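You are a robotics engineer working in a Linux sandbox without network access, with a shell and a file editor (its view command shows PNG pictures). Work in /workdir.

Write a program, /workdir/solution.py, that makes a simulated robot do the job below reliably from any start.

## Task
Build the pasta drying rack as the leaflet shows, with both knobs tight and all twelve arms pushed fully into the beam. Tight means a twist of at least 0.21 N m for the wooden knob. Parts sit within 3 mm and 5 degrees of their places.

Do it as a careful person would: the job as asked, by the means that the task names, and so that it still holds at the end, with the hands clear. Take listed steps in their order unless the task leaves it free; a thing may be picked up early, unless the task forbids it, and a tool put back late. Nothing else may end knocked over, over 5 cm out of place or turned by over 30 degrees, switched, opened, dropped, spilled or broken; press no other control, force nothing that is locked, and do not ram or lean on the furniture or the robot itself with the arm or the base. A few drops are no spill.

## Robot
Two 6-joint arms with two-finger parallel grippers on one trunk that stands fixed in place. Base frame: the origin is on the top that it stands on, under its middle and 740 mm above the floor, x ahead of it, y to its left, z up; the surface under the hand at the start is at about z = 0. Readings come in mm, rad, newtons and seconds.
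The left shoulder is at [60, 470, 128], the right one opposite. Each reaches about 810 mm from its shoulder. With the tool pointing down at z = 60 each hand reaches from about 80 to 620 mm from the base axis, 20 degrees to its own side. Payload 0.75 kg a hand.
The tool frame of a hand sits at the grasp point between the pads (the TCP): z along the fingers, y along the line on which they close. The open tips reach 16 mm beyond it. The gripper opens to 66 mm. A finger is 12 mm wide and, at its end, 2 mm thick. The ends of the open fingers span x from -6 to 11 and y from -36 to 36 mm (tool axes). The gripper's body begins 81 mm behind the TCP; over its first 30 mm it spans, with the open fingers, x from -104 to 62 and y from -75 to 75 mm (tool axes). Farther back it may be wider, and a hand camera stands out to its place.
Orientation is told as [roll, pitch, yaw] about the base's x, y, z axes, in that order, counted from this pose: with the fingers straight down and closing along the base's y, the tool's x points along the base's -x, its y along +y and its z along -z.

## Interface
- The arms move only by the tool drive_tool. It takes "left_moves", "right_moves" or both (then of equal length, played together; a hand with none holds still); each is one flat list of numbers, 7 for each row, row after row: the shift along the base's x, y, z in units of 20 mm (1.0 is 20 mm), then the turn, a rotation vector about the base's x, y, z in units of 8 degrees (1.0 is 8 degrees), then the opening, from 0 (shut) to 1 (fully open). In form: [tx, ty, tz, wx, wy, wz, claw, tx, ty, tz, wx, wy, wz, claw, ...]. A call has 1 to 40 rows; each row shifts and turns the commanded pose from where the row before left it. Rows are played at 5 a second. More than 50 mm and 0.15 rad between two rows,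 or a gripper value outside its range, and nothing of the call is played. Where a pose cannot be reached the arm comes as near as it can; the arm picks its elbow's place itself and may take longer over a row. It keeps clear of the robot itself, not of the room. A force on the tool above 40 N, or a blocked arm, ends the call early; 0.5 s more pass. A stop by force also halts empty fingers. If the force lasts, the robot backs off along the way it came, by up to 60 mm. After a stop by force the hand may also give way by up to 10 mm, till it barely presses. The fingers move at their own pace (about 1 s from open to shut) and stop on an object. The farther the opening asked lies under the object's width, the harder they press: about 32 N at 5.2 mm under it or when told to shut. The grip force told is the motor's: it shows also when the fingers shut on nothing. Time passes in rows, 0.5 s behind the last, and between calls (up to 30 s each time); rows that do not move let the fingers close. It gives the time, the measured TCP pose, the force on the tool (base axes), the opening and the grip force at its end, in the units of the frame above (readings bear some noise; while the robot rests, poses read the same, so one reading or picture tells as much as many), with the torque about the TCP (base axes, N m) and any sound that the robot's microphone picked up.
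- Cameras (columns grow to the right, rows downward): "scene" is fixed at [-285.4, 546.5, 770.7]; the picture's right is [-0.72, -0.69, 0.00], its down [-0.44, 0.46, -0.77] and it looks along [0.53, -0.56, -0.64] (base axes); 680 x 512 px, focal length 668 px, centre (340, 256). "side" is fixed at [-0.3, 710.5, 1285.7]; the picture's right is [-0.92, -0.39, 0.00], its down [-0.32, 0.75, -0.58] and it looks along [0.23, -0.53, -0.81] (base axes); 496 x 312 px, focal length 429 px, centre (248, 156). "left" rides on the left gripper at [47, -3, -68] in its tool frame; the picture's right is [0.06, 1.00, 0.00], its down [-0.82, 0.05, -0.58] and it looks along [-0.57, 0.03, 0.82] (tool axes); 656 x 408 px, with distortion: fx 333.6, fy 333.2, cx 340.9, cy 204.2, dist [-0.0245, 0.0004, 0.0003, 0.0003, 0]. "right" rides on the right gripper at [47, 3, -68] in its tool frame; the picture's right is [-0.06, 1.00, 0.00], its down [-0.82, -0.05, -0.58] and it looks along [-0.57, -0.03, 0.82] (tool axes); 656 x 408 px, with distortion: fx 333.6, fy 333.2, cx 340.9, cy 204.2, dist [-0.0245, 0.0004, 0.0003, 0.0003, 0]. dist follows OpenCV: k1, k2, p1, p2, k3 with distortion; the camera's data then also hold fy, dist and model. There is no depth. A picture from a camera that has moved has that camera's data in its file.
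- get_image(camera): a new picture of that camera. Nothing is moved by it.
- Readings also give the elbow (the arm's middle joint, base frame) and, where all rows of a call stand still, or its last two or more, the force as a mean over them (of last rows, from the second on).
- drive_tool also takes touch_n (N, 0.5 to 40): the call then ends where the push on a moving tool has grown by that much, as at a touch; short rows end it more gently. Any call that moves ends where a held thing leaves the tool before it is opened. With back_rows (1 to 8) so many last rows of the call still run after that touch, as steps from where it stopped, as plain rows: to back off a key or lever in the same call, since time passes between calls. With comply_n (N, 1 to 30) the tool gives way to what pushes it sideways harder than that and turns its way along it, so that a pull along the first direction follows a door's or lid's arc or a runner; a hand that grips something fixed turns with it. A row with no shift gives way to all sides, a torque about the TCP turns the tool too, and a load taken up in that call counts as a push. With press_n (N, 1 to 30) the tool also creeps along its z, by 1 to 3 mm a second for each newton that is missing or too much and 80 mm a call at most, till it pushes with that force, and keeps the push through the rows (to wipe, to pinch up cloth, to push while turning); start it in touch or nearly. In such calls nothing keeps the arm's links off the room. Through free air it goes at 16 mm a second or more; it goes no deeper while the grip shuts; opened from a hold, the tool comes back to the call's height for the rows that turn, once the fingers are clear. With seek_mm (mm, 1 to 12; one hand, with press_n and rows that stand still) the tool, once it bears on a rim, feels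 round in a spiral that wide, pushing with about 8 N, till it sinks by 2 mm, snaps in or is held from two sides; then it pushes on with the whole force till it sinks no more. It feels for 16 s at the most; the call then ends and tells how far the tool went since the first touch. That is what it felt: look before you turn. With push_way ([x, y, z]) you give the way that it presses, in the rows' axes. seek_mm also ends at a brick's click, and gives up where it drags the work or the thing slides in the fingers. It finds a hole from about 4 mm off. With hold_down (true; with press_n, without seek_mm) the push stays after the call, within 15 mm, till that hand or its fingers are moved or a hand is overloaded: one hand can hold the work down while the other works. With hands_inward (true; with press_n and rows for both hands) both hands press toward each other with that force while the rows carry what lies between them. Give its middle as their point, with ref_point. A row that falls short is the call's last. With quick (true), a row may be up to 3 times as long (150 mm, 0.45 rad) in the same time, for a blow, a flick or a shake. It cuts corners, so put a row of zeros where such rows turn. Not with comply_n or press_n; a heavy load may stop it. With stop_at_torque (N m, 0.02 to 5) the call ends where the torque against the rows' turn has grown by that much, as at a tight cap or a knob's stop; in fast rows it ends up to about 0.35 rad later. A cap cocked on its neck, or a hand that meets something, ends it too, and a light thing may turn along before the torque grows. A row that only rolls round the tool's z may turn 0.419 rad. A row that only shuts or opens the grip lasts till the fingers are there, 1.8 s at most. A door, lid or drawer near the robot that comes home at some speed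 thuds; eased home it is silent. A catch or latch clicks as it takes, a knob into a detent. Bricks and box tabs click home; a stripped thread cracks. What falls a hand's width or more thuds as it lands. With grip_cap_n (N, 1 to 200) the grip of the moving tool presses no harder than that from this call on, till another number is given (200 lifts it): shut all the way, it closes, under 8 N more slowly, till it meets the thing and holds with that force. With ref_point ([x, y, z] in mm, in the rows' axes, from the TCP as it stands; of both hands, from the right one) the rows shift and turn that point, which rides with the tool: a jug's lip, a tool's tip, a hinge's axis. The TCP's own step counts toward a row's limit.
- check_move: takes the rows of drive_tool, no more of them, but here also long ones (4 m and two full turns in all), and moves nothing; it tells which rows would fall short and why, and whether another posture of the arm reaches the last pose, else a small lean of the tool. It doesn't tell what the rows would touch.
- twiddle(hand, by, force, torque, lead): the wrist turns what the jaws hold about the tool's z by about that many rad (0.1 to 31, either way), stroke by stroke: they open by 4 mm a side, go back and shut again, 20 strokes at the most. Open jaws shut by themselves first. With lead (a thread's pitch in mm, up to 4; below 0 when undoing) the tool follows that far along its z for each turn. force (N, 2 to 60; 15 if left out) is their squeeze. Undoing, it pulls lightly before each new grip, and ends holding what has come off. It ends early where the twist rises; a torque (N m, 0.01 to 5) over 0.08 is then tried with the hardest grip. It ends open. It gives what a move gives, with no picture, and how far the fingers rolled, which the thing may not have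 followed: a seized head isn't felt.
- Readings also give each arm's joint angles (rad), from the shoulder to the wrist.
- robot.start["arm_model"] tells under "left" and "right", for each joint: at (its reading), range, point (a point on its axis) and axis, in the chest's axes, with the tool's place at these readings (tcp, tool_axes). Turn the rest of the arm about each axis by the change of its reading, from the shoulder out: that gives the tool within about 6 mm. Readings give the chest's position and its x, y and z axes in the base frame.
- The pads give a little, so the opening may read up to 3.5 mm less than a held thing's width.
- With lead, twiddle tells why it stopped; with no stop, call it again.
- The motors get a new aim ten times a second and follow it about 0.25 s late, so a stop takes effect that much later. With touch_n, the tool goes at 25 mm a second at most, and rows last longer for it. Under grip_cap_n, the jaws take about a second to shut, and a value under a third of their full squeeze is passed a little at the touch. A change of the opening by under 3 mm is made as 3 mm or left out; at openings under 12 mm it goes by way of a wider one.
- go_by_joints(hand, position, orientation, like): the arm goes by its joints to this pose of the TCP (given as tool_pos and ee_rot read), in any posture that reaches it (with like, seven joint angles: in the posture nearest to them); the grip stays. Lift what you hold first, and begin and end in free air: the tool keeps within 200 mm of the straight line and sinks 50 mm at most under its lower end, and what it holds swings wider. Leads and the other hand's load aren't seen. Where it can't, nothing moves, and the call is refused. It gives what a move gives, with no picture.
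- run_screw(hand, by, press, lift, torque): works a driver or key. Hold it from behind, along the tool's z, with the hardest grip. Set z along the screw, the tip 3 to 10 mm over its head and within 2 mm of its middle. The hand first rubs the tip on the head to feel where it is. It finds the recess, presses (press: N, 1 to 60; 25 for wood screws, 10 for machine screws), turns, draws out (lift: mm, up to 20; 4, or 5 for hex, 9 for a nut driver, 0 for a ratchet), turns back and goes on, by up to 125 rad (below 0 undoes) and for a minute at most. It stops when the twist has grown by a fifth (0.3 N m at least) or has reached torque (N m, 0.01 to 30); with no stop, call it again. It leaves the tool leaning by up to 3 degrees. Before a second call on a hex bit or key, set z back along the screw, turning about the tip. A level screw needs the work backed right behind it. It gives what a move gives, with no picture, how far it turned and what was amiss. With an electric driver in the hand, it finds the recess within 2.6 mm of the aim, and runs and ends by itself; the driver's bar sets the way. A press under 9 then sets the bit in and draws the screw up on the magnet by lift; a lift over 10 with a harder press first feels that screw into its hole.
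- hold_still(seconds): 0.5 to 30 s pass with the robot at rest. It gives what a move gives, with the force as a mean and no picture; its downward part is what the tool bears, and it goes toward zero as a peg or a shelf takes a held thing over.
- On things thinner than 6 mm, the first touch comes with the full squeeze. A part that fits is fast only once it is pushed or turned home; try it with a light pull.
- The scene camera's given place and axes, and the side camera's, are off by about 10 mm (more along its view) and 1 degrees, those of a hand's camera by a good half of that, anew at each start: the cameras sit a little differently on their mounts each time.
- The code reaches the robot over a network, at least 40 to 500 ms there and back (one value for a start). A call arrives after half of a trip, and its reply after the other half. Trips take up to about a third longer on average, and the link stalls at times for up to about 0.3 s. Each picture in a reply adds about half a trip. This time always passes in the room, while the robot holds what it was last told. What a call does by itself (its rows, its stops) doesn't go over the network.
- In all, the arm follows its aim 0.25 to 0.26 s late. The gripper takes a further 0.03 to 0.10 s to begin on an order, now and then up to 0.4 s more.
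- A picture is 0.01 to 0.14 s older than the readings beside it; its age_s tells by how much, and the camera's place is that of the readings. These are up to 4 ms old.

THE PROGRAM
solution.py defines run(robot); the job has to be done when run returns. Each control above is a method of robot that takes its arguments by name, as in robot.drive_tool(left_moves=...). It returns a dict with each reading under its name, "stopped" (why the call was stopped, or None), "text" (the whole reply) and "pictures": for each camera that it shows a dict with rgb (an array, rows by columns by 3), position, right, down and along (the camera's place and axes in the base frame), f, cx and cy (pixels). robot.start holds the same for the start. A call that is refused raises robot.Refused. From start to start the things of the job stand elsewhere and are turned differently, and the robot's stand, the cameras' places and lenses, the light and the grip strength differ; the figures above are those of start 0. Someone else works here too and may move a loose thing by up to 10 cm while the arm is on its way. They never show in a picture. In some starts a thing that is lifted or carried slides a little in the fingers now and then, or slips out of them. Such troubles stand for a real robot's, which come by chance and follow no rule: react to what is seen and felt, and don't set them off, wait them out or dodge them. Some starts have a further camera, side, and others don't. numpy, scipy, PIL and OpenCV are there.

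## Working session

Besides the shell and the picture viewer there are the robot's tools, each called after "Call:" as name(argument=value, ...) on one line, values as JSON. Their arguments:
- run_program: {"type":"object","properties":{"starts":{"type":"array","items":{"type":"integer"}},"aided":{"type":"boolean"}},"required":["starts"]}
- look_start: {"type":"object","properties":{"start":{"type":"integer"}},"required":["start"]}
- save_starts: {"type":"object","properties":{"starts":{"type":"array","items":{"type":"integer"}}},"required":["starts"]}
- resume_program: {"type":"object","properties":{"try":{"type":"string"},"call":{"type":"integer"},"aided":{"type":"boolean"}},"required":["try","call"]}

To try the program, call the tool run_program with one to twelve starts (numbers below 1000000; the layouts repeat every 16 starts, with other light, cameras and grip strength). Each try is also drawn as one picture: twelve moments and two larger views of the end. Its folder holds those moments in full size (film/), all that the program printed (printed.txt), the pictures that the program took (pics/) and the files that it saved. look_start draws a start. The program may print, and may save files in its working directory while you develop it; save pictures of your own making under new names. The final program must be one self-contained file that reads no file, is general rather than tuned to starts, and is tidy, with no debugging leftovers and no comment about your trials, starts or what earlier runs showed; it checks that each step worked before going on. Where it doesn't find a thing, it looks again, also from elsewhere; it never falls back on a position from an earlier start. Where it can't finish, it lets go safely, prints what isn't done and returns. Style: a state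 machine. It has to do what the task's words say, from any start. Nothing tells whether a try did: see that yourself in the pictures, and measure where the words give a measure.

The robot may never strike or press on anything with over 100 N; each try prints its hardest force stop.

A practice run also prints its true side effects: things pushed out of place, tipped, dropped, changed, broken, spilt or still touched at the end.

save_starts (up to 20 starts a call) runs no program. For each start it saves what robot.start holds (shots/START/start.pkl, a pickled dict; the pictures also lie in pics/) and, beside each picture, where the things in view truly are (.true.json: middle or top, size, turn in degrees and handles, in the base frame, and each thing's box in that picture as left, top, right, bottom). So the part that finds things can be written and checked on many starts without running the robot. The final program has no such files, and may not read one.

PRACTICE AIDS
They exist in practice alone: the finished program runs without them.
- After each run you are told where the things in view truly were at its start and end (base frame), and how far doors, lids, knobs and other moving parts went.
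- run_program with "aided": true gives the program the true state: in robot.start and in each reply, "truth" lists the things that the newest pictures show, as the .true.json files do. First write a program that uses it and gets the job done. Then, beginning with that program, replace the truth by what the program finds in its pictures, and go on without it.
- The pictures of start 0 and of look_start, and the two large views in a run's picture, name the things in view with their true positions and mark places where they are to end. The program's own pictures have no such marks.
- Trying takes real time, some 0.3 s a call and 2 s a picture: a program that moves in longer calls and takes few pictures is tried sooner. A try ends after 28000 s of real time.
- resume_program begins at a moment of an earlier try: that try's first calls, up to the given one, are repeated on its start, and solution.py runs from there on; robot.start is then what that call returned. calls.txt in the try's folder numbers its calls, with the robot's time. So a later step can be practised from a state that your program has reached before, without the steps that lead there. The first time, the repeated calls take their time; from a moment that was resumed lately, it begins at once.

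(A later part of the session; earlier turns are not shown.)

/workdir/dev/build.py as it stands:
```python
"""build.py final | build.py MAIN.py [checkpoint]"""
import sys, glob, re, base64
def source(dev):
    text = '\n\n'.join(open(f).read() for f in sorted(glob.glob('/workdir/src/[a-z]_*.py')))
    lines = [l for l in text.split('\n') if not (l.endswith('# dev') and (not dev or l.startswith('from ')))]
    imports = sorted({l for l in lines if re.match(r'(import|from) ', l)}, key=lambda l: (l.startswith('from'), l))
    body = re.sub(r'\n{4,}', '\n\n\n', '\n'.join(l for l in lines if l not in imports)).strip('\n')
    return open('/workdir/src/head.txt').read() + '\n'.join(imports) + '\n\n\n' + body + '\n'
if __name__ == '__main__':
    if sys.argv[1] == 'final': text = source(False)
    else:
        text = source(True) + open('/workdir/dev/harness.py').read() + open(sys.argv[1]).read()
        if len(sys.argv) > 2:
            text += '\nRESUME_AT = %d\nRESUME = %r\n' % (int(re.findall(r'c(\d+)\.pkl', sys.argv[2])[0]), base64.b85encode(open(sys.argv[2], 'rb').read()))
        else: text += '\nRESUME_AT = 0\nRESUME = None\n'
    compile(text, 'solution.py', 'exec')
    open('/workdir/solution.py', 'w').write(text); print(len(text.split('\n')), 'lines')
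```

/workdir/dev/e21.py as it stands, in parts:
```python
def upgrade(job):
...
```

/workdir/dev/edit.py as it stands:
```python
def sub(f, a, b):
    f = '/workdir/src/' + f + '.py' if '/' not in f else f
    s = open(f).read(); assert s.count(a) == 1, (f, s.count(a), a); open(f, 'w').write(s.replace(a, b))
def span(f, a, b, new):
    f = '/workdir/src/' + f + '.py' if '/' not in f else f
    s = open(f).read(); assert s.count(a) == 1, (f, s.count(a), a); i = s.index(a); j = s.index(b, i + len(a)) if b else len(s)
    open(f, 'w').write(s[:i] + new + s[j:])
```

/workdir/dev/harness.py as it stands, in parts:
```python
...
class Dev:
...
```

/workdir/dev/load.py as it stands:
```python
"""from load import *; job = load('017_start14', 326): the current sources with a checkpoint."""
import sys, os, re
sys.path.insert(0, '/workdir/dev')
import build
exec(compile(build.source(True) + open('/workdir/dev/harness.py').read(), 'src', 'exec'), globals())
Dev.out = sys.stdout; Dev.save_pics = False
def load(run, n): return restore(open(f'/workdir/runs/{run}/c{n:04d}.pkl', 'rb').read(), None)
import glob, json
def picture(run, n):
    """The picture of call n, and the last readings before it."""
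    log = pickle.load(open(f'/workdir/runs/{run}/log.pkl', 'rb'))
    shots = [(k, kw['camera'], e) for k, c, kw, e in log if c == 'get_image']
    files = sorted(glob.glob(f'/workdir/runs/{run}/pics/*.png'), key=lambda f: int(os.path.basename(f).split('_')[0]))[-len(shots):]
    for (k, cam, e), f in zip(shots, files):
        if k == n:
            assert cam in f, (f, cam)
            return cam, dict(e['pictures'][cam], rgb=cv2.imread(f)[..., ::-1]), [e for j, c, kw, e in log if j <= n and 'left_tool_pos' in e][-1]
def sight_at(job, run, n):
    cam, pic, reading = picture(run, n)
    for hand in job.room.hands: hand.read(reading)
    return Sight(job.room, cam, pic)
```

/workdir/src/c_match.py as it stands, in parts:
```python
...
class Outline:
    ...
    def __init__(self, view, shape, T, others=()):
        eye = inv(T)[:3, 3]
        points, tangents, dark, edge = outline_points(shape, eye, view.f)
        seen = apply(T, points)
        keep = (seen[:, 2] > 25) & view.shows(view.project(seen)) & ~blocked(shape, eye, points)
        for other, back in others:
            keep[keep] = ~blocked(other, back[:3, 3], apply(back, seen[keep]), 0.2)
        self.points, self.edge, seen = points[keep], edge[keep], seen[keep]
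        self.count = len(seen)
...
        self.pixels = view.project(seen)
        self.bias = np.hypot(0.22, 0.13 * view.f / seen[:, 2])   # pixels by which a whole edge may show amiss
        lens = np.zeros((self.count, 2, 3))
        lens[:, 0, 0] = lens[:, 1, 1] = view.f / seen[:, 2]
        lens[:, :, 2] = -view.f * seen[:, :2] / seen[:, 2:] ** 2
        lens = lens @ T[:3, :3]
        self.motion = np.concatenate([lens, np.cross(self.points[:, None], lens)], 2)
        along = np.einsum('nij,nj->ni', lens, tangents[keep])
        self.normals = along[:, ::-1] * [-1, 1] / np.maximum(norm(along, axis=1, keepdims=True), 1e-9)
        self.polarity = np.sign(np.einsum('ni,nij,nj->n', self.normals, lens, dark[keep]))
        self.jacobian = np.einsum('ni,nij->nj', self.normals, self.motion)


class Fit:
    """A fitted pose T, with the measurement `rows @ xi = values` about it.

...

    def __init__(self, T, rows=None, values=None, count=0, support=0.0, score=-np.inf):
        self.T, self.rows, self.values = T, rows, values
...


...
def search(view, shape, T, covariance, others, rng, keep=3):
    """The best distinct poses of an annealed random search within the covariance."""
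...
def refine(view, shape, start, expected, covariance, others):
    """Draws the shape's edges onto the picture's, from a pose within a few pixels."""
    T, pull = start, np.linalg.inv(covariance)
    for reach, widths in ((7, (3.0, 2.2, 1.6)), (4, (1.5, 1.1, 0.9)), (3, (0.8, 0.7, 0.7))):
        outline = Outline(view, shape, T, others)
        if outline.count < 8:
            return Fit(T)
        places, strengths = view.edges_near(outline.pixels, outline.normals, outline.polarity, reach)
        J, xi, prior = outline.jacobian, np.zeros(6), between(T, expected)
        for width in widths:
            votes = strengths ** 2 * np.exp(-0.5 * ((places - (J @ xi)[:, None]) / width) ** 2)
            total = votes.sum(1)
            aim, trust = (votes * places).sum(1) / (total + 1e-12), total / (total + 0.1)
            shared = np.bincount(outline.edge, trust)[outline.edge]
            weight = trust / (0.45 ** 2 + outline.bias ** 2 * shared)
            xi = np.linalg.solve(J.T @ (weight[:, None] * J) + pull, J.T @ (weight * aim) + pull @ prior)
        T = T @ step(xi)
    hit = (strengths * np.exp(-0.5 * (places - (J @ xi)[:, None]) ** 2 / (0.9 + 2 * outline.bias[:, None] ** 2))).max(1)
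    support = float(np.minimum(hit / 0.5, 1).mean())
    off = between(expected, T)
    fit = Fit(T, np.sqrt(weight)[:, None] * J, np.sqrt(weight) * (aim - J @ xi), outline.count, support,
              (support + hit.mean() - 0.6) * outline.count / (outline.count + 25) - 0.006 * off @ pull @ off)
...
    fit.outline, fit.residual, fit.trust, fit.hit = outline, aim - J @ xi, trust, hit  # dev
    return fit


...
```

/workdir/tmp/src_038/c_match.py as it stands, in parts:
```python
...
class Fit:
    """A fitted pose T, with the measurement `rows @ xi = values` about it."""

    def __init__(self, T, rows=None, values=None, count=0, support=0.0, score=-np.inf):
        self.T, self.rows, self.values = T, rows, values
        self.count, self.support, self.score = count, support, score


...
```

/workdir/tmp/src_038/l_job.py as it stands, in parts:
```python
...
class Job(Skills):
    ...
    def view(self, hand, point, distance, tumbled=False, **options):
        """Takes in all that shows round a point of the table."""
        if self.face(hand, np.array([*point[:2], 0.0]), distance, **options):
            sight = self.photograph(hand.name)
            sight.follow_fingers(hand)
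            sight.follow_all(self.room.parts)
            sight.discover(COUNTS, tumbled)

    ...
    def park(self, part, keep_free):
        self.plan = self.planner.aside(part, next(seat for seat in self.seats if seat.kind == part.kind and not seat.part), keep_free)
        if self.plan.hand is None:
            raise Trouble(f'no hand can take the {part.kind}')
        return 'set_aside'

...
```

```bash
cd /workdir/dev; python3 - <<'E'
from edit import *
sub('c_match', """        self.count = len(seen)
        self.pixels""", """        self.count = len(seen)
        self.end = np.sign(self.points[:, 0]) * ((np.abs(points[:, 0]) > 70) & (np.abs(tangents[:, 0]) < 0.1) & ~dark.any(1))[keep]
        self.pixels""")
sub('c_match', '''    """A fitted pose T, with the measurement `rows @ xi = values` about it."""

    def __init__(self, T, rows=None, values=None, count=0, support=0.0, score=-np.inf):
        self.T, self.rows, self.values = T, rows, values
        self.count, self.support, self.score = count, support, score
''', '''    """A fitted pose T, with the measurement `rows @ xi = values` about it.

    `support` is the share of the outline that lies on edges. `ends` is the same for those ends, -1 and 1, of a long
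    part that are in view."""

    def __init__(self, T, rows=None, values=None, count=0, support=0.0, score=-np.inf):
        self.T, self.rows, self.values = T, rows, values
        self.count, self.support, self.score, self.ends = count, support, score, {}
''')
sub('c_match', "    fit.outline, fit.res", """    fit.ends = {end: np.minimum(hit[on] / 0.5, 1).mean() for end in (-1, 1) for on in [outline.end == end] if on.sum() > 2}
    fit.outline, fit.res""")
E
cat > replay.py <<'E'
"""from replay import *; replay(run, hook): runs the current sources on a recorded try."""
from load import *
import load as L
class Over(BaseException): pass
class Tape:
    class Refused(Exception): pass
    def __init__(s, run, at=0):
        s.log = pickle.load(open(f'/workdir/runs/{run}/log.pkl', 'rb')); s.run = run
        shots = [k for k, c, kw, e in s.log if c == 'get_image']
        s.files = dict(zip(shots, sorted(glob.glob(f'/workdir/runs/{run}/pics/*.png'), key=lambda f: int(os.path.basename(f).split('_')[0]))[-len(shots):]))
        e = s.log[0][3]; s.start = dict(e, pictures={c: dict(p, rgb=cv2.imread(f'/workdir/runs/{run}/pics/000_{c}.png')[..., ::-1]) for c, p in e['pictures'].items()})
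        s.log = {k: (c, kw, e) for k, c, kw, e in s.log}; Dev.n = at
    def __getattr__(s, name):
        def f(**kw):
            Dev.n += 1
            if Dev.n not in s.log or s.log[Dev.n][0] != name or set(kw) != set(s.log[Dev.n][1]) or kw.get('camera') != s.log[Dev.n][1].get('camera'): raise Over
            e = s.log[Dev.n][2]
            return dict(e, pictures={c: dict(p, rgb=cv2.imread(s.files[Dev.n])[..., ::-1]) for c, p in e['pictures'].items()})
        return f
def states(run):
    return [(int(l.split()[0]), *l.split()[2:5]) for l in open(f'/workdir/runs/{run}/notes.txt') if l.split()[1:2] == ['STATE']]
def replay(run, n, hook, upgrade=None):
    """One state from the checkpoint at call n."""
    L.note = hook; job = load(run, n); job.robot = Tape(run, n)
    if upgrade: upgrade(job)
    try: return getattr(job, job.state)()
    except Trouble as t: return 'TROUBLE %s' % t
    except Over: return 'diverged at %d' % Dev.n
E
cat > t30.py <<'E'
from replay import *
import collections
out = collections.defaultdict(list)
for run in sys.argv[1:]:
    for n, state, kind, seat in states(run):
        if state not in ('fetch', 'set_aside'): continue
        def hook(what, *a):
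            if what == 'follow' and sys._getframe(3).f_code.co_name == 'confirm':
                v, part, fit, T, steady, wider = a
                out[part.kind].append((min(fit.ends.values(), default=9), fit.support, run[-2:], Dev.n))
        replay(run, n, hook)
for k, v in out.items():
    print(k, len(v), 'no end', sum(x[0] == 9 for x in v), ' '.join('%.2f/%.2f@%s:%d' % x for x in sorted(v)[:7]))
E
(python3 t30.py 038_start{16,17,18,19,20} > ../tmp/o1 &  python3 t30.py 038_start{21,22,23,24,25,27} > ../tmp/o2; wait); cat ../tmp/o1 ../tmp/o2
```

```text
post 34 no end 0 0.79/0.93@16:31 0.81/0.97@20:119 0.81/0.96@18:92 0.82/0.97@20:117 0.83/0.96@16:29 0.83/0.97@16:146 0.87/0.96@18:147
foot 22 no end 0 0.43/0.73@19:29 0.62/0.90@16:46 0.81/0.95@18:107 0.86/0.95@19:27 0.90/0.91@16:44 0.96/0.96@18:105 0.98/1.00@16:99
beam 20 no end 6 1.00/0.93@16:237 1.00/0.94@20:211 1.00/0.95@18:237 1.00/0.97@16:239 1.00/0.98@17:243 1.00/0.98@19:335 1.00/0.98@16:253
knob 38 no end 38 9.00/0.53@16:440 9.00/0.53@16:456 9.00/0.56@16:422 9.00/0.57@16:431 9.00/0.57@16:464 9.00/0.62@16:420 9.00/0.63@16:429
arm 86 no end 0 0.88/0.96@20:806 0.90/0.98@19:635 0.91/0.97@20:708 0.92/0.99@17:874 0.92/0.96@20:664 0.93/0.99@17:728 0.93/0.93@19:675
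foot 24 no end 0 0.84/0.95@27:54 0.94/0.96@21:80 0.96/0.97@21:40 0.97/0.99@21:42 1.00/0.98@25:46 1.00/0.92@24:35 1.00/0.98@22:45
post 37 no end 3 0.12/0.75@25:154 0.18/0.79@25:152 0.56/0.47@22:80 0.85/0.97@22:167 0.85/0.97@27:139 0.87/0.97@21:117 0.87/0.98@25:126
beam 24 no end 3 0.92/0.98@27:314 0.92/0.95@27:267 0.93/0.96@27:253 0.95/0.96@27:343 0.98/0.95@27:269 0.98/0.95@27:316 0.98/0.96@27:340
knob 20 no end 20 9.00/0.96@25:431 9.00/0.98@25:314 9.00/0.98@27:39 9.00/0.99@25:433 9.00/0.99@27:37 9.00/1.00@22:299 9.00/1.00@22:301
arm 77 no end 0 0.21/0.64@21:1192 0.25/0.43@25:1029 0.36/0.80@21:1190 0.87/0.79@22:583 0.91/0.84@22:581 0.91/0.99@22:1006 0.92/0.98@25:745
```

```bash
cd /workdir; python3 - <<'E'
import re, glob
for f in sorted(glob.glob('runs/038*/notes.txt')):
    state = None; out = []
    for l in open(f):
        w = l.split()
        if len(w) > 3 and w[1] == 'STATE': state, kind, seat = w[2:5]; fresh = True
        if len(w) > 1 and w[1] == 'bear': fresh = False
        if state == 'insert' and fresh and 'WIDER' in l and w[3] == kind:
            out.append(w[0] + ' ' + w[2][0] + ' ' + kind + re.search(r'\[.*\]', l).group())
    print(f[14:16], out[:5])
E
for s in 16 17 18 19 20 21 22 23 24 25 27; do awk '/STATE/{st=$3; k=$4} /WIDER/ && (st=="fetch"||st=="set_aside") && $4==k {print FILENAME, $1,$4,$10,$11,$16}' runs/038_start$s/notes.txt; done | sed 's/runs.038_//; s/.notes.txt//' | tr '\n' ';'
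```

```text
16 []
17 ['800 r arm[1.4 -0.4 -1.8 | -0.0 1.9 -0.5]']
18 []
19 ['37 l foot[-14.1 0.5 1.5 | 0.3 -0.3 0.8]', '823 r arm[12.6 0.4 9.5 | 0.0 11.5 -0.2]']
20 []
21 ['1200 r arm[6.5 -0.3 11.1 | -0.0 -2.2 0.2]']
22 ['595 l arm[2.1 0.7 10.3 | 0.0 2.1 0.1]', '598 l arm[4.3 -0.9 4.2 | -0.0 -3.6 -0.6]']
23 []
24 []
25 []
26 []
27 []
start18 647 arm [9.8 0.8 0.0];start19 29 foot [-3.4 -24.2 -0.9];start19 810 arm [0.8 2.5 -1.9];start19 812 arm [-4.3 -1.9 1.6];start22 583 arm [4.2 -2.5 0.6];start22 651 arm [-1.0 -5.1 -2.2];start22 700 arm [-1.1 -3.9 -1.7];start22 760 arm [0.5 -3.8 -0.5];start25 152 post [-9.4 -4.7 0.0];start25 1115 arm [10.9 -2.7 1.1];start25 1130 arm [8.3 -3.0 1.5];
```

```bash
cd /workdir && wc -l src/*.py && cat src/head.txt && cat src/a_geometry.py src/b_shapes.py
```

```text
   101 src/a_geometry.py
   146 src/b_shapes.py
   250 src/c_match.py
    53 src/d_arm.py
   124 src/e_belief.py
   169 src/f_hand.py
   167 src/g_room.py
   274 src/h_sight.py
   119 src/i_motion.py
   320 src/j_plan.py
   328 src/k_skills.py
   263 src/l_job.py
  2314 total
"""Builds the pasta drying rack."""
import cv2
import numpy as np
from scipy.spatial.transform import Rotation


# ---------------------------------------------------------------- geometry

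EX, EY, EZ = np.eye(3)
DEG = np.pi / 180
norm = np.linalg.norm


def rx(a):
    c, s = np.cos(a), np.sin(a)
    return np.array([[1, 0, 0], [0, c, -s], [0, s, c]])


def ry(a):
    c, s = np.cos(a), np.sin(a)
    return np.array([[c, 0, s], [0, 1, 0], [-s, 0, c]])


def rz(a):
    c, s = np.cos(a), np.sin(a)
    return np.array([[c, -s, 0], [s, c, 0], [0, 0, 1]])


def rvec(R):
    axis = 0.5 * np.array([R[2, 1] - R[1, 2], R[0, 2] - R[2, 0], R[1, 0] - R[0, 1]])
    s, c = np.sqrt(axis @ axis), 0.5 * (R[0, 0] + R[1, 1] + R[2, 2] - 1)
    if c < -0.99:
        return Rotation.from_matrix(R).as_rotvec()
    return axis if s < 1e-9 else axis * (np.arctan2(s, c) / s)


def rmat(v):
    return cv2.Rodrigues(np.array(v, float))[0]


def skew(v):
    return np.array([[0, -v[2], v[1]], [v[2], 0, -v[0]], [-v[1], v[0], 0]])


def unit(v):
    return np.asarray(v, float) / max(norm(v), 1e-9)


def wrap(a, period=2 * np.pi):
    return (a + period / 2) % period - period / 2


def pose(R=None, p=(0, 0, 0)):
    T = np.eye(4)
    if R is not None:
        T[:3, :3] = R
    T[:3, 3] = p
    return T


def shift(x=0.0, y=0.0, z=0.0):
    return pose(None, (x, y, z))


def inv(T):
    return pose(T[:3, :3].T, -T[:3, :3].T @ T[:3, 3])


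def apply(T, points):
    return np.asarray(points, float) @ T[:3, :3].T + T[:3, 3]


def step(xi):
    """The pose change that a six-vector (shift, rotation vector) stands for."""
    return pose(rmat(xi[3:]), xi[:3])


def between(A, B):
    """The six-vector, in the axes of pose A, that leads from A to B."""
    return np.concatenate([A[:3, :3].T @ (B[:3, 3] - A[:3, 3]), rvec(A[:3, :3].T @ B[:3, :3])])


def adjoint(T):
    """Carries small six-vectors from the axes of T to those that T is given in."""
    A = np.zeros((6, 6))
    A[:3, :3] = A[3:, 3:] = T[:3, :3]
    A[:3, 3:] = skew(T[:3, 3]) @ T[:3, :3]
    return A


def spread(mm, degrees):
    """A pose covariance from standard deviations."""
    return np.diag(np.concatenate([np.ones(3) * mm, np.ones(3) * degrees * DEG]) ** 2)


def about(T, covariance):
    """A pose covariance given at T, in the axes that T is given in."""
    return adjoint(T) @ covariance @ adjoint(T).T


def heading(T):
    return np.arctan2(T[1, 0], T[0, 0])
from a_geometry import *  # dev


# ---------------------------------------------------------------- the parts' shapes

class Shape:
    """Edges to look for, and solids that hide things, in a part's own axes."""

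    def __init__(self):
        self.lines = []   # from, to, the normals of the two faces, the way to the darker side
        self.rings = []   # centre, outward axis, radius, the slopes of the two faces, whether it rims a dark hole
        self.cones = []   # from, to, the radius at either
        self.rods = []    # from, to, radius
        self.boxes = []   # low corner, high corner

    def line(self, a, b, n1, n2, dark=(0, 0, 0)):
        self.lines.append(np.array([a, b, n1, n2, dark], float))

    def box(self, low, high):
        self.boxes.append(np.array([low, high], float))

    def prism(self, outline, half):
        """Edges of a counter-clockwise (x, z) outline drawn out along y."""
        points = [np.array([x, 0, z], float) for x, z in outline]
        sides = list(zip(points, points[1:] + points[:1]))
        normals = [unit(np.cross(EY, b - a)) for a, b in sides]
        for i, (a, b) in enumerate(sides):
            self.line(a - half * EY, a + half * EY, normals[i], normals[i - 1])
            for s in (-1, 1):
                self.line(a + s * half * EY, b + s * half * EY, normals[i], s * EY)

    def block(self, x0, x1, half, z0, z1):
        self.prism([(x0, z0), (x1, z0), (x1, z1), (x0, z1)], half)
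        self.box((x0, -half, z0), (x1, half, z1))

    def ring(self, centre, axis, radius, slopes=(0, 90), hole=False):
        self.rings.append((np.array(centre, float), np.array(axis, float), radius, np.multiply(slopes, DEG), hole))

    def rod(self, a, b, radius, bevel):
        a, b = np.array(a, float), np.array(b, float)
        self.rods.append((a, b, radius))
        self.cones.append((a, b, radius, radius))
        self.ring(a, unit(a - b), radius - bevel)
        self.ring(b, unit(b - a), radius - bevel)

    def balls(self):
        """Rows of x, y, z and radius that roughly fill the shape."""
        out = []
        for low, high in self.boxes:
            radius = min(high - low) / 2
            counts = np.ceil((high - low - 2 * radius) / (1.6 * radius) - 0.01).astype(int) + 1
            grid = np.meshgrid(*[np.linspace(a + radius, b - radius, n) for a, b, n in zip(low, high, counts)])
            out += [(*p, 1.25 * radius) for p in np.reshape(grid, (3, -1)).T]
        for a, b, radius in self.rods:
            inset = min(radius, norm(b - a) / 2) * unit(b - a)
            out += [(*p, 1.2 * radius) for p in np.linspace(a + inset, b - inset, int(norm(b - a) / 14) + 1)]
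        return np.array(out)


# Long parts lie along their own x. Outer sizes are those that show, a little inside the rounded edges.
SLOT_X, POST_X = 105.0, 46.0
ARM_XS = (-115.0, -69.0, -23.0, 23.0, 69.0, 115.0)
TENON, STUD = 22.0, 40.0


def base_shape():
    s = Shape()
    a, b, end, m = SLOT_X - 15.35, SLOT_X + 15.2, 134.2, 10.05
    s.prism([(-end, -14.3), (end, -14.3), (end, 15), (b, 15), (b, 0.4), (a, 0.4), (a, 15),
             (-a, 15), (-a, 0.4), (-b, 0.4), (-b, 15), (-end, 15)], 34.7)
    for x0, x1, top in ((-end, end, 0.4), (-a, a, 15), (b, end, 15), (-end, -b, 15)):
        s.box((x0, -34.7, -14.3), (x1, 34.7, top))
    for x in (-POST_X, POST_X):
        for out in (EX, EY, -EX, -EY):
            middle, along = np.array([x, 0, 15]) + m * out, np.cross(EZ, out)
            s.line(middle - m * along, middle + m * along, EZ, EZ, -out)
    return s


def foot_shape():
    s = Shape()
    n, end, low, high = 35.4, 79.7, -14.3, 14.7
    s.prism([(-end, low), (-n, low), (-n, -0.6), (n, -0.6), (n, low), (end, low), (end, high), (-end, high)], 14.55)
    for x0, x1, bottom in ((-end, end, -0.6), (-end, -n, low), (n, end, low)):
        s.box((x0, -14.55, bottom), (x1, 14.55, high))
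    return s


def post_shape():
    s = Shape()
    s.block(-99.7, 99.7, 14.7, -14.7, 14.7)
    s.block(-100 - TENON, -99.7, 9.85, -9.85, 9.85)
    s.rod((99.7, 0, 0), (99.7 + STUD, 0, 0), 3.8, 0.7)
    return s


def beam_shape():
    s = Shape()
    s.block(-134.7, 134.7, 19.45, -12.7, 12.4)
    for side in (-1, 1):
        for x in (-POST_X, POST_X):
            s.ring((x, 0, 12.9 * side), side * EZ, 4.35, hole=True)
        for x in ARM_XS:
            s.ring((x, 20.2 * side, 0), side * EY, 4.95, hole=True)
    return s


def knob_shape():
    s = Shape()
    s.rods.append((-11 * EZ, 11 * EZ, 14.0))
    s.cones += [(-11 * EZ, 9.5 * EZ, 14.0, 14.0), (11.5 * EZ, 16.8 * EZ, 13.2, 7.0)]
    s.ring(-11 * EZ, -EZ, 13.9)
    for z, radius, slopes in ((9.5, 14.0, (0, 22)), (11.5, 13.2, (22, 49)), (16.8, 7.0, (49, 90))):
        s.ring(z * EZ, EZ, radius, slopes)
    return s


def arm_shape():
    s = Shape()
    s.rod((-75, 0, 0), (75, 0, 0), 4.9, 0.4)
    return s


def leaflet_shape():
    """The sheet, leaning back from its lower edge."""
    s = Shape()
    half, top = 210 * EY, np.array([148.5, 0, 257])
    front = unit(np.cross(top, EY))
    for a, b, dark in ((-half, half, -top), (half, half + top, EY), (-half, top - half, -EY), (top - half, top + half, top)):
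        s.line(a + 2 * EZ, b + 2 * EZ, front, front, dark)
    return s


def finger_shape(gap):
    """The straight edges that the fingers show to their own camera, in tool axes."""
    s = Shape()
    for side in (-1, 1):
        for a, b, dark in (((8.78, 1.85, 15.4), (16.99, 20.39, -26.1), (0, -side, -1)),
                           ((0.0, -0.05, 15.85), (7.8, -0.05, 15.85), (0, side, 0)),
                           ((-1.36, -0.06, 15.4), (-19.12, 4.93, -33.1), (0, side, 0))):
            s.line(*[(x, side * (gap / 2 + y), z) for x, y, z in (a, b)], EX, EX, dark)
    return s


SHAPES = {'base': base_shape(), 'foot': foot_shape(), 'post': post_shape(), 'beam': beam_shape(),
          'knob': knob_shape(), 'arm': arm_shape(), 'leaflet': leaflet_shape()}
```

```bash
cd /workdir && cat src/c_match.py src/d_arm.py
```

```text
from b_shapes import *  # dev


# ---------------------------------------------------------------- fitting shapes to pictures

class View:
    """A picture freed of lens distortion, with maps of its edges."""

    BINS = 8

    def __init__(self, picture):
        self.f = float(picture['f'])
        self.centre = np.array([picture['cx'], picture['cy']], float) - 0.5
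        rgb = np.ascontiguousarray(picture['rgb'], dtype=np.uint8)
        self.h, self.w = rgb.shape[:2]
        if picture.get('dist') is not None:
            ideal = np.array([[self.f, 0, self.centre[0]], [0, self.f, self.centre[1]], [0, 0, 1]])
            real = ideal.copy()
            real[1, 1] = picture.get('fy', self.f)
            maps = cv2.initUndistortRectifyMap(real, np.array(picture['dist'], float), None, ideal,
                                               (self.w, self.h), cv2.CV_32FC1)
            rgb = cv2.remap(rgb, *maps, cv2.INTER_CUBIC, borderMode=cv2.BORDER_REPLICATE)
        self.rgb = rgb
        self.given = pose(Rotation.from_matrix(
            np.array([picture['right'], picture['down'], picture['along']], float).T).as_matrix(), picture['position'])
        self.smooth = cv2.GaussianBlur(rgb.astype(np.float32), (0, 0), 0.7)
        self.floor = 0.2 * float(np.percentile(self.smooth[::4, ::4], 80)) + 2
        self.hidden = np.zeros((self.h, self.w), bool)
        self.maps = {}

    def project(self, points):
        return points[..., :2] / np.maximum(points[..., 2:], 1.0) * self.f + self.centre

    def rays(self, pixels):
        pixels = np.asarray(pixels, float)
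        return np.concatenate([(pixels - self.centre) / self.f, np.ones(pixels.shape[:-1] + (1,))], -1)

    def shows(self, pixels, border=4):
        u, v = np.round(pixels).astype(int).T
        inside = (u >= border) & (u < self.w - border) & (v >= border) & (v < self.h - border)
        return inside & ~self.hidden[np.clip(v, 0, self.h - 1), np.clip(u, 0, self.w - 1)]

    def colours(self, pixels):
        flat = pixels.reshape(len(pixels), -1, 2).astype(np.float32)
        found = cv2.remap(self.smooth, flat, None, cv2.INTER_CUBIC, borderMode=cv2.BORDER_REPLICATE)
        return found.reshape(pixels.shape[:-1] + (3,))

    def edge_map(self, reach):
        """For each edge direction, how strong an edge lies within about `reach` pixels."""
        if not self.maps:
            tone = np.log(cv2.GaussianBlur(self.smooth, (0, 0), 0.8) + self.floor)
            gx, gy = (cv2.Sobel(tone, cv2.CV_32F, *d, scale=1 / 8) for d in ((1, 0), (0, 1)))
            xx, yy, xy = (gx * gx).mean(2), (gy * gy).mean(2), (gx * gy).mean(2)
            power = np.hypot(xx - yy, 2 * xy) + 1e-12
            strength = power / (power + 0.02 ** 2) * np.sqrt(power / cv2.dilate(power, np.ones((3, 3))))
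            strength[self.hidden] = 0
            cos2, sin2 = (xx - yy) / power, 2 * xy / power
            self.maps[0] = [(strength * np.maximum(cos2 * np.cos(a) + sin2 * np.sin(a), 0) ** 4).astype(np.float32)
                            for a in np.arange(self.BINS) * 2 * np.pi / self.BINS]
        if reach not in self.maps:
            kernel = np.ones((reach // 2 * 2 + 1,) * 2)
            stack = np.array([cv2.GaussianBlur(cv2.dilate(m, kernel), (0, 0), 0.5 * reach) for m in self.maps[0]])
            stack[:, self.hidden] = stack[:, [0, -1], :] = stack[:, :, [0, -1]] = 0.3
            self.maps[reach] = stack
        return self.maps[reach]

    def edges_near(self, pixels, normals, polarity, reach):
        """Offsets along the normals, and strengths, of the edges that cross them."""
        offsets = np.arange(-reach - 1, reach + 1.01, 0.5)
        tangents = normals[:, ::-1] * [1, -1]
        grid = (pixels[:, None, None] + offsets[None, :, None, None] * normals[:, None, None]
                + np.array([-1.4, 0, 1.4])[None, None, :, None] * tangents[:, None, None])
        profile = self.colours(grid).mean(2)
        slope = profile[:, 2:] - profile[:, :-2]
        size = np.sqrt((slope ** 2).mean(2))
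        size[slope.sum(2) * polarity[:, None] > 0] = 0
        before, here, after = size[:, :-2], size[:, 1:-1], size[:, 2:]
        place = offsets[2:-2] + 0.25 * (after - before) / np.maximum(2 * here - before - after, 1e-6)
        contrast = ((slope[:, 1:-1] / (profile[:, 2:-2] + self.floor)) ** 2).mean(2)
        peak = (here > before) & (here >= after)
        return np.where(peak, place, 99.0), peak * contrast / (contrast + 0.025 ** 2)


def blocked(shape, eye, points, slack=0.6):
    """Whether the shape's solids stand between the eye and each point (all in the shape's axes)."""
    rays = points - eye
    rays[np.abs(rays) < 1e-9] = 1e-9
    out = np.zeros(len(points), bool)
    for low, high in shape.boxes:
        t0, t1 = (low + slack - eye) / rays, (high - slack - eye) / rays
        enter, leave = np.minimum(t0, t1).max(1), np.maximum(t0, t1).min(1)
        out |= (enter < leave) & (enter < 1) & (leave > 0)
    for a, b, radius in shape.rods:
        axis = unit(b - a)
        along, start = rays @ axis + 1e-9, (eye - a) @ axis
        across, offset = rays - along[:, None] * axis, eye - a - start * axis
        qa, qb = (across ** 2).sum(1) + 1e-9, across @ offset
        root = np.sqrt(np.maximum(qb ** 2 - qa * (offset @ offset - (radius - slack) ** 2), 0))
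        t0, t1 = (slack - start) / along, (norm(b - a) - slack - start) / along
        enter = np.maximum((-qb - root) / qa, np.minimum(t0, t1))
        leave = np.minimum((-qb + root) / qa, np.maximum(t0, t1))
        out |= (enter < leave) & (enter < 1) & (leave > 0)
    return out


def outline_points(shape, eye, f, spacing=4.0):
    """Points on the edges that face the eye: places, tangents, dark sides and edge numbers."""
    groups = []

    def straight(a, b, dark):
        ra, rb = norm(a - eye), norm(b - eye)
        count = min(int(norm((a - eye) / ra - (b - eye) / rb) * f / spacing), 70)
        if count >= 1:
            t = (np.arange(count) + 1) / (count + 1)
            t = t * ra / (t * ra + (1 - t) * rb)
            groups.append((a + t[:, None] * (b - a), np.tile(unit(b - a), (count, 1)), np.tile(dark, (count, 1))))

    for a, b, n1, n2, dark in shape.lines:
        if max(n1 @ (eye - a), n2 @ (eye - a)) >= 0:
            straight(a, b, dark)
    for a, b, ra, rb in shape.cones:
        axis = unit(b - a)
        height = (eye - a) @ axis
        toward = eye - a - height * axis
        lean = (ra + (rb - ra) * height / norm(b - a)) / max(norm(toward), 1e-6)
        if abs(lean) < 1:
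            for s in (-1, 1):
                out = lean * unit(toward) + s * np.sqrt(1 - lean ** 2) * skew(axis) @ unit(toward)
                straight(a + ra * out, b + rb * out, np.zeros(3))
    for centre, axis, radius, slopes, hole in shape.rings:
        if hole and axis @ unit(eye - centre) < 0.2:
            continue
        count = int(np.clip(2 * np.pi * radius * f / norm(eye - centre) / 3, 8, 48))
        angle = np.arange(count) * 2 * np.pi / count
        u = unit(skew(axis) @ [0.6, 0.5, 0.62])
        out = np.outer(np.cos(angle), u) + np.outer(np.sin(angle), skew(axis) @ u)
        one, two = (np.cos(s) * (out @ (eye - centre) - radius) + np.sin(s) * axis @ (eye - centre) > 0 for s in slopes)
        out = out[one | two if slopes[1] - slopes[0] > 1 else one ^ two]   # a blunt edge shows only in the outline
        groups.append((centre + radius * out, out @ skew(axis).T, -out * hole))
    if not groups:
        return np.zeros((0, 3)), np.zeros((0, 3)), np.zeros((0, 3)), np.zeros(0, int)
    points, tangents, dark = (np.concatenate(part) for part in zip(*groups))
    return points, tangents, dark, np.repeat(np.arange(len(groups)), [len(g[0]) for g in groups])


class Outline:
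    """The visible edge points of a shape at pose T in a camera's axes, and how they move with T."""

    def __init__(self, view, shape, T, others=()):
        eye = inv(T)[:3, 3]
        points, tangents, dark, edge = outline_points(shape, eye, view.f)
        seen = apply(T, points)
        keep = (seen[:, 2] > 25) & view.shows(view.project(seen)) & ~blocked(shape, eye, points)
        for other, back in others:
            keep[keep] = ~blocked(other, back[:3, 3], apply(back, seen[keep]), 0.2)
        self.points, self.edge, seen = points[keep], edge[keep], seen[keep]
        self.count = len(seen)
        self.end = np.sign(self.points[:, 0]) * ((np.abs(points[:, 0]) > 70) & (np.abs(tangents[:, 0]) < 0.1) & ~dark.any(1))[keep]
        self.pixels = view.project(seen)
        self.bias = np.hypot(0.22, 0.13 * view.f / seen[:, 2])   # pixels by which a whole edge may show amiss
        lens = np.zeros((self.count, 2, 3))
        lens[:, 0, 0] = lens[:, 1, 1] = view.f / seen[:, 2]
        lens[:, :, 2] = -view.f * seen[:, :2] / seen[:, 2:] ** 2
        lens = lens @ T[:3, :3]
        self.motion = np.concatenate([lens, np.cross(self.points[:, None], lens)], 2)
        along = np.einsum('nij,nj->ni', lens, tangents[keep])
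        self.normals = along[:, ::-1] * [-1, 1] / np.maximum(norm(along, axis=1, keepdims=True), 1e-9)
        self.polarity = np.sign(np.einsum('ni,nij,nj->n', self.normals, lens, dark[keep]))
        self.jacobian = np.einsum('ni,nij->nj', self.normals, self.motion)


class Fit:
    """A fitted pose T, with the measurement `rows @ xi = values` about it.

    `support` is the share of the outline that lies on edges. `ends` is the same for those ends, -1 and 1, of a long
    part that are in view."""

    def __init__(self, T, rows=None, values=None, count=0, support=0.0, score=-np.inf):
        self.T, self.rows, self.values = T, rows, values
        self.count, self.support, self.score, self.ends = count, support, score, {}


def root(covariance):
    values, vectors = np.linalg.eigh(covariance)
    return vectors * np.sqrt(np.maximum(values, 1e-14))


def search(view, shape, T, covariance, others, rng, keep=3):
    """The best distinct poses of an annealed random search within the covariance."""
    outline = Outline(view, shape, T, others)
    if outline.count < 8:
        return []
    pick = rng.permutation(outline.count)[:220]
    scale = root(covariance)
    motion = (outline.motion[pick] @ scale).reshape(-1, 6)
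    _, sizes, axes = np.linalg.svd(motion / np.sqrt(len(pick)), full_matrices=False)
    if sizes[0] < 1.0:
        return []
    scale, motion = scale @ axes.T, (motion @ axes.T).astype(np.float32)
    normals = outline.normals[pick]
    bins = np.round(np.arctan2(normals[:, 1], normals[:, 0]) / np.pi * View.BINS).astype(int) % View.BINS
    origin = (outline.pixels[pick] + 0.5).astype(np.float32)
    tries = rng.normal(size=(3000 if sizes[0] > 8 else 800, 6)) * np.where(sizes > 1, 1.3, 0.5)
    for reach in [r for r in (12, 6, 6, 3, 3, 1, 1) if r <= max(sizes[0], 3)]:
        pixels = (origin + (tries.astype(np.float32) @ motion.T).reshape(len(tries), -1, 2)).astype(np.int32)
        votes = view.edge_map(reach)[bins, np.clip(pixels[..., 1], 0, view.h - 1),
                                     np.clip(pixels[..., 0], 0, view.w - 1)].mean(1)
        ranked = tries[np.argsort(0.004 * (tries ** 2).sum(1) - votes)[:300]]
        best = []
        while len(ranked) and len(best) < 10:
            best.append(ranked[0])
            ranked = ranked[norm((ranked - ranked[0]) * sizes, axis=1) > max(reach, 3)]
        jitter = rng.normal(size=(len(best), 70, 6)) * np.minimum(0.5 * reach / sizes, 0.5)
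        jitter[:, 0] = 0
        tries = (np.array(best)[:, None] + jitter).reshape(-1, 6)
    return [T @ step(scale @ z) for z in best[:keep]]


def refine(view, shape, start, expected, covariance, others):
    """Draws the shape's edges onto the picture's, from a pose within a few pixels."""
    T, pull = start, np.linalg.inv(covariance)
    for reach, widths in ((7, (3.0, 2.2, 1.6)), (4, (1.5, 1.1, 0.9)), (3, (0.8, 0.7, 0.7))):
        outline = Outline(view, shape, T, others)
        if outline.count < 8:
            return Fit(T)
        places, strengths = view.edges_near(outline.pixels, outline.normals, outline.polarity, reach)
        J, xi, prior = outline.jacobian, np.zeros(6), between(T, expected)
        for width in widths:
            votes = strengths ** 2 * np.exp(-0.5 * ((places - (J @ xi)[:, None]) / width) ** 2)
            total = votes.sum(1)
            aim, trust = (votes * places).sum(1) / (total + 1e-12), total / (total + 0.1)
            shared = np.bincount(outline.edge, trust)[outline.edge]
            weight = trust / (0.45 ** 2 + outline.bias ** 2 * shared)
            xi = np.linalg.solve(J.T @ (weight[:, None] * J) + pull, J.T @ (weight * aim) + pull @ prior)
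        T = T @ step(xi)
    hit = (strengths * np.exp(-0.5 * (places - (J @ xi)[:, None]) ** 2 / (0.9 + 2 * outline.bias[:, None] ** 2))).max(1)
    support = float(np.minimum(hit / 0.5, 1).mean())
    off = between(expected, T)
    fit = Fit(T, np.sqrt(weight)[:, None] * J, np.sqrt(weight) * (aim - J @ xi), outline.count, support,
              (support + hit.mean() - 0.6) * outline.count / (outline.count + 25) - 0.006 * off @ pull @ off)
    fit.ends = {end: np.minimum(hit[on] / 0.5, 1).mean() for end in (-1, 1) for on in [outline.end == end] if on.sum() > 2}
    fit.outline, fit.residual, fit.trust, fit.hit = outline, aim - J @ xi, trust, hit  # dev
    return fit


def match(view, shape, expected, covariance, others=()):
    """The pose of a shape in a camera's axes that suits both the picture and the expectation."""
    starts = search(view, shape, expected, covariance, others, np.random.default_rng(0))
    fits = [refine(view, shape, start, expected, covariance, others) for start in starts + [expected]]
    return max(fits, key=lambda fit: fit.score)
from c_match import *  # dev


# ---------------------------------------------------------------- an arm's kinematics, from its shoulder

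AXES = np.array([EZ, EY, EY, EX, EY, EX])
CROSS = np.array([skew(axis) for axis in AXES])
OFFSETS = np.array([(0, 0, 0), (0, 0, 0), (59.55, 0, 300), (300, 0, 0), (0, 0, 0), (0, 0, 0)])
FLANGE = pose(ry(np.pi / 2), (199.7, 0, 0))
LOW = np.array([-2.9, -1.6, 0.52, -2.9, 0.25, -2.9])
HIGH = np.array([2.9, 1.17, 2.95, 2.9, 2.14, 2.9])


def links(q):
    """The poses of the six links, for one posture or a stack of them."""
    angle = (np.asarray(q) - [0, 0, np.pi / 2, 0, 0, 0])[..., None, None]
    T = np.zeros(angle.shape[:-2] + (4, 4))
    T[..., :3, :3] = np.eye(3) + np.sin(angle) * CROSS + (1 - np.cos(angle)) * (CROSS @ CROSS)
    T[..., :3, 3], T[..., 3, 3] = OFFSETS, 1
    for j in range(1, 6):
        T[..., j, :, :] = T[..., j - 1, :, :] @ T[..., j, :, :]
    return T


def fk(q):
    return links(q)[..., 5, :, :] @ FLANGE


def ik(T):
    """The elbow-up posture with the wrist bent forward, for one tool pose or a stack of them."""
    x, y, z = np.moveaxis(T[..., :3, 3] - FLANGE[0, 3] * T[..., :3, 2], -1, 0)
    upper, fore, crank = norm(OFFSETS[2]), norm(OFFSETS[3]), np.arctan2(OFFSETS[2, 0], OFFSETS[2, 2])
    bend = np.arccos(np.clip((x * x + y * y + z * z - upper ** 2 - fore ** 2) / (2 * upper * fore), -1, 1))
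    lean = np.arctan2(np.hypot(x, y), z) - np.arctan2(fore * np.sin(bend), upper + fore * np.cos(bend))
    q = np.stack([np.arctan2(y, x), lean - crank, bend + crank] + [0 * x] * 3, -1)
    M = np.swapaxes(links(q)[..., 2, :3, :3], -1, -2) @ T[..., :3, :3] @ FLANGE[:3, :3].T
    q[..., 3] = np.arctan2(M[..., 1, 0], -M[..., 2, 0])
    q[..., 4] = np.arccos(np.clip(M[..., 0, 0], -1, 1))
    q[..., 5] = np.arctan2(M[..., 0, 1], M[..., 0, 2])
    return q


def leeway(q):
    """How far the joint nearest to the end of its range is from there."""
    return np.minimum(q - LOW, HIGH - q).min(-1)


def jacobian(q):
    """How the tool moves, in its own axes, with each joint."""
    L = links(q)
    tool = L[5] @ FLANGE
    axes = np.einsum('jab,jb->ja', L[:, :3, :3], AXES)
    return np.concatenate([np.cross(axes, tool[:3, 3] - L[:, :3, 3]) @ tool[:3, :3], axes @ tool[:3, :3]], 1).T
```

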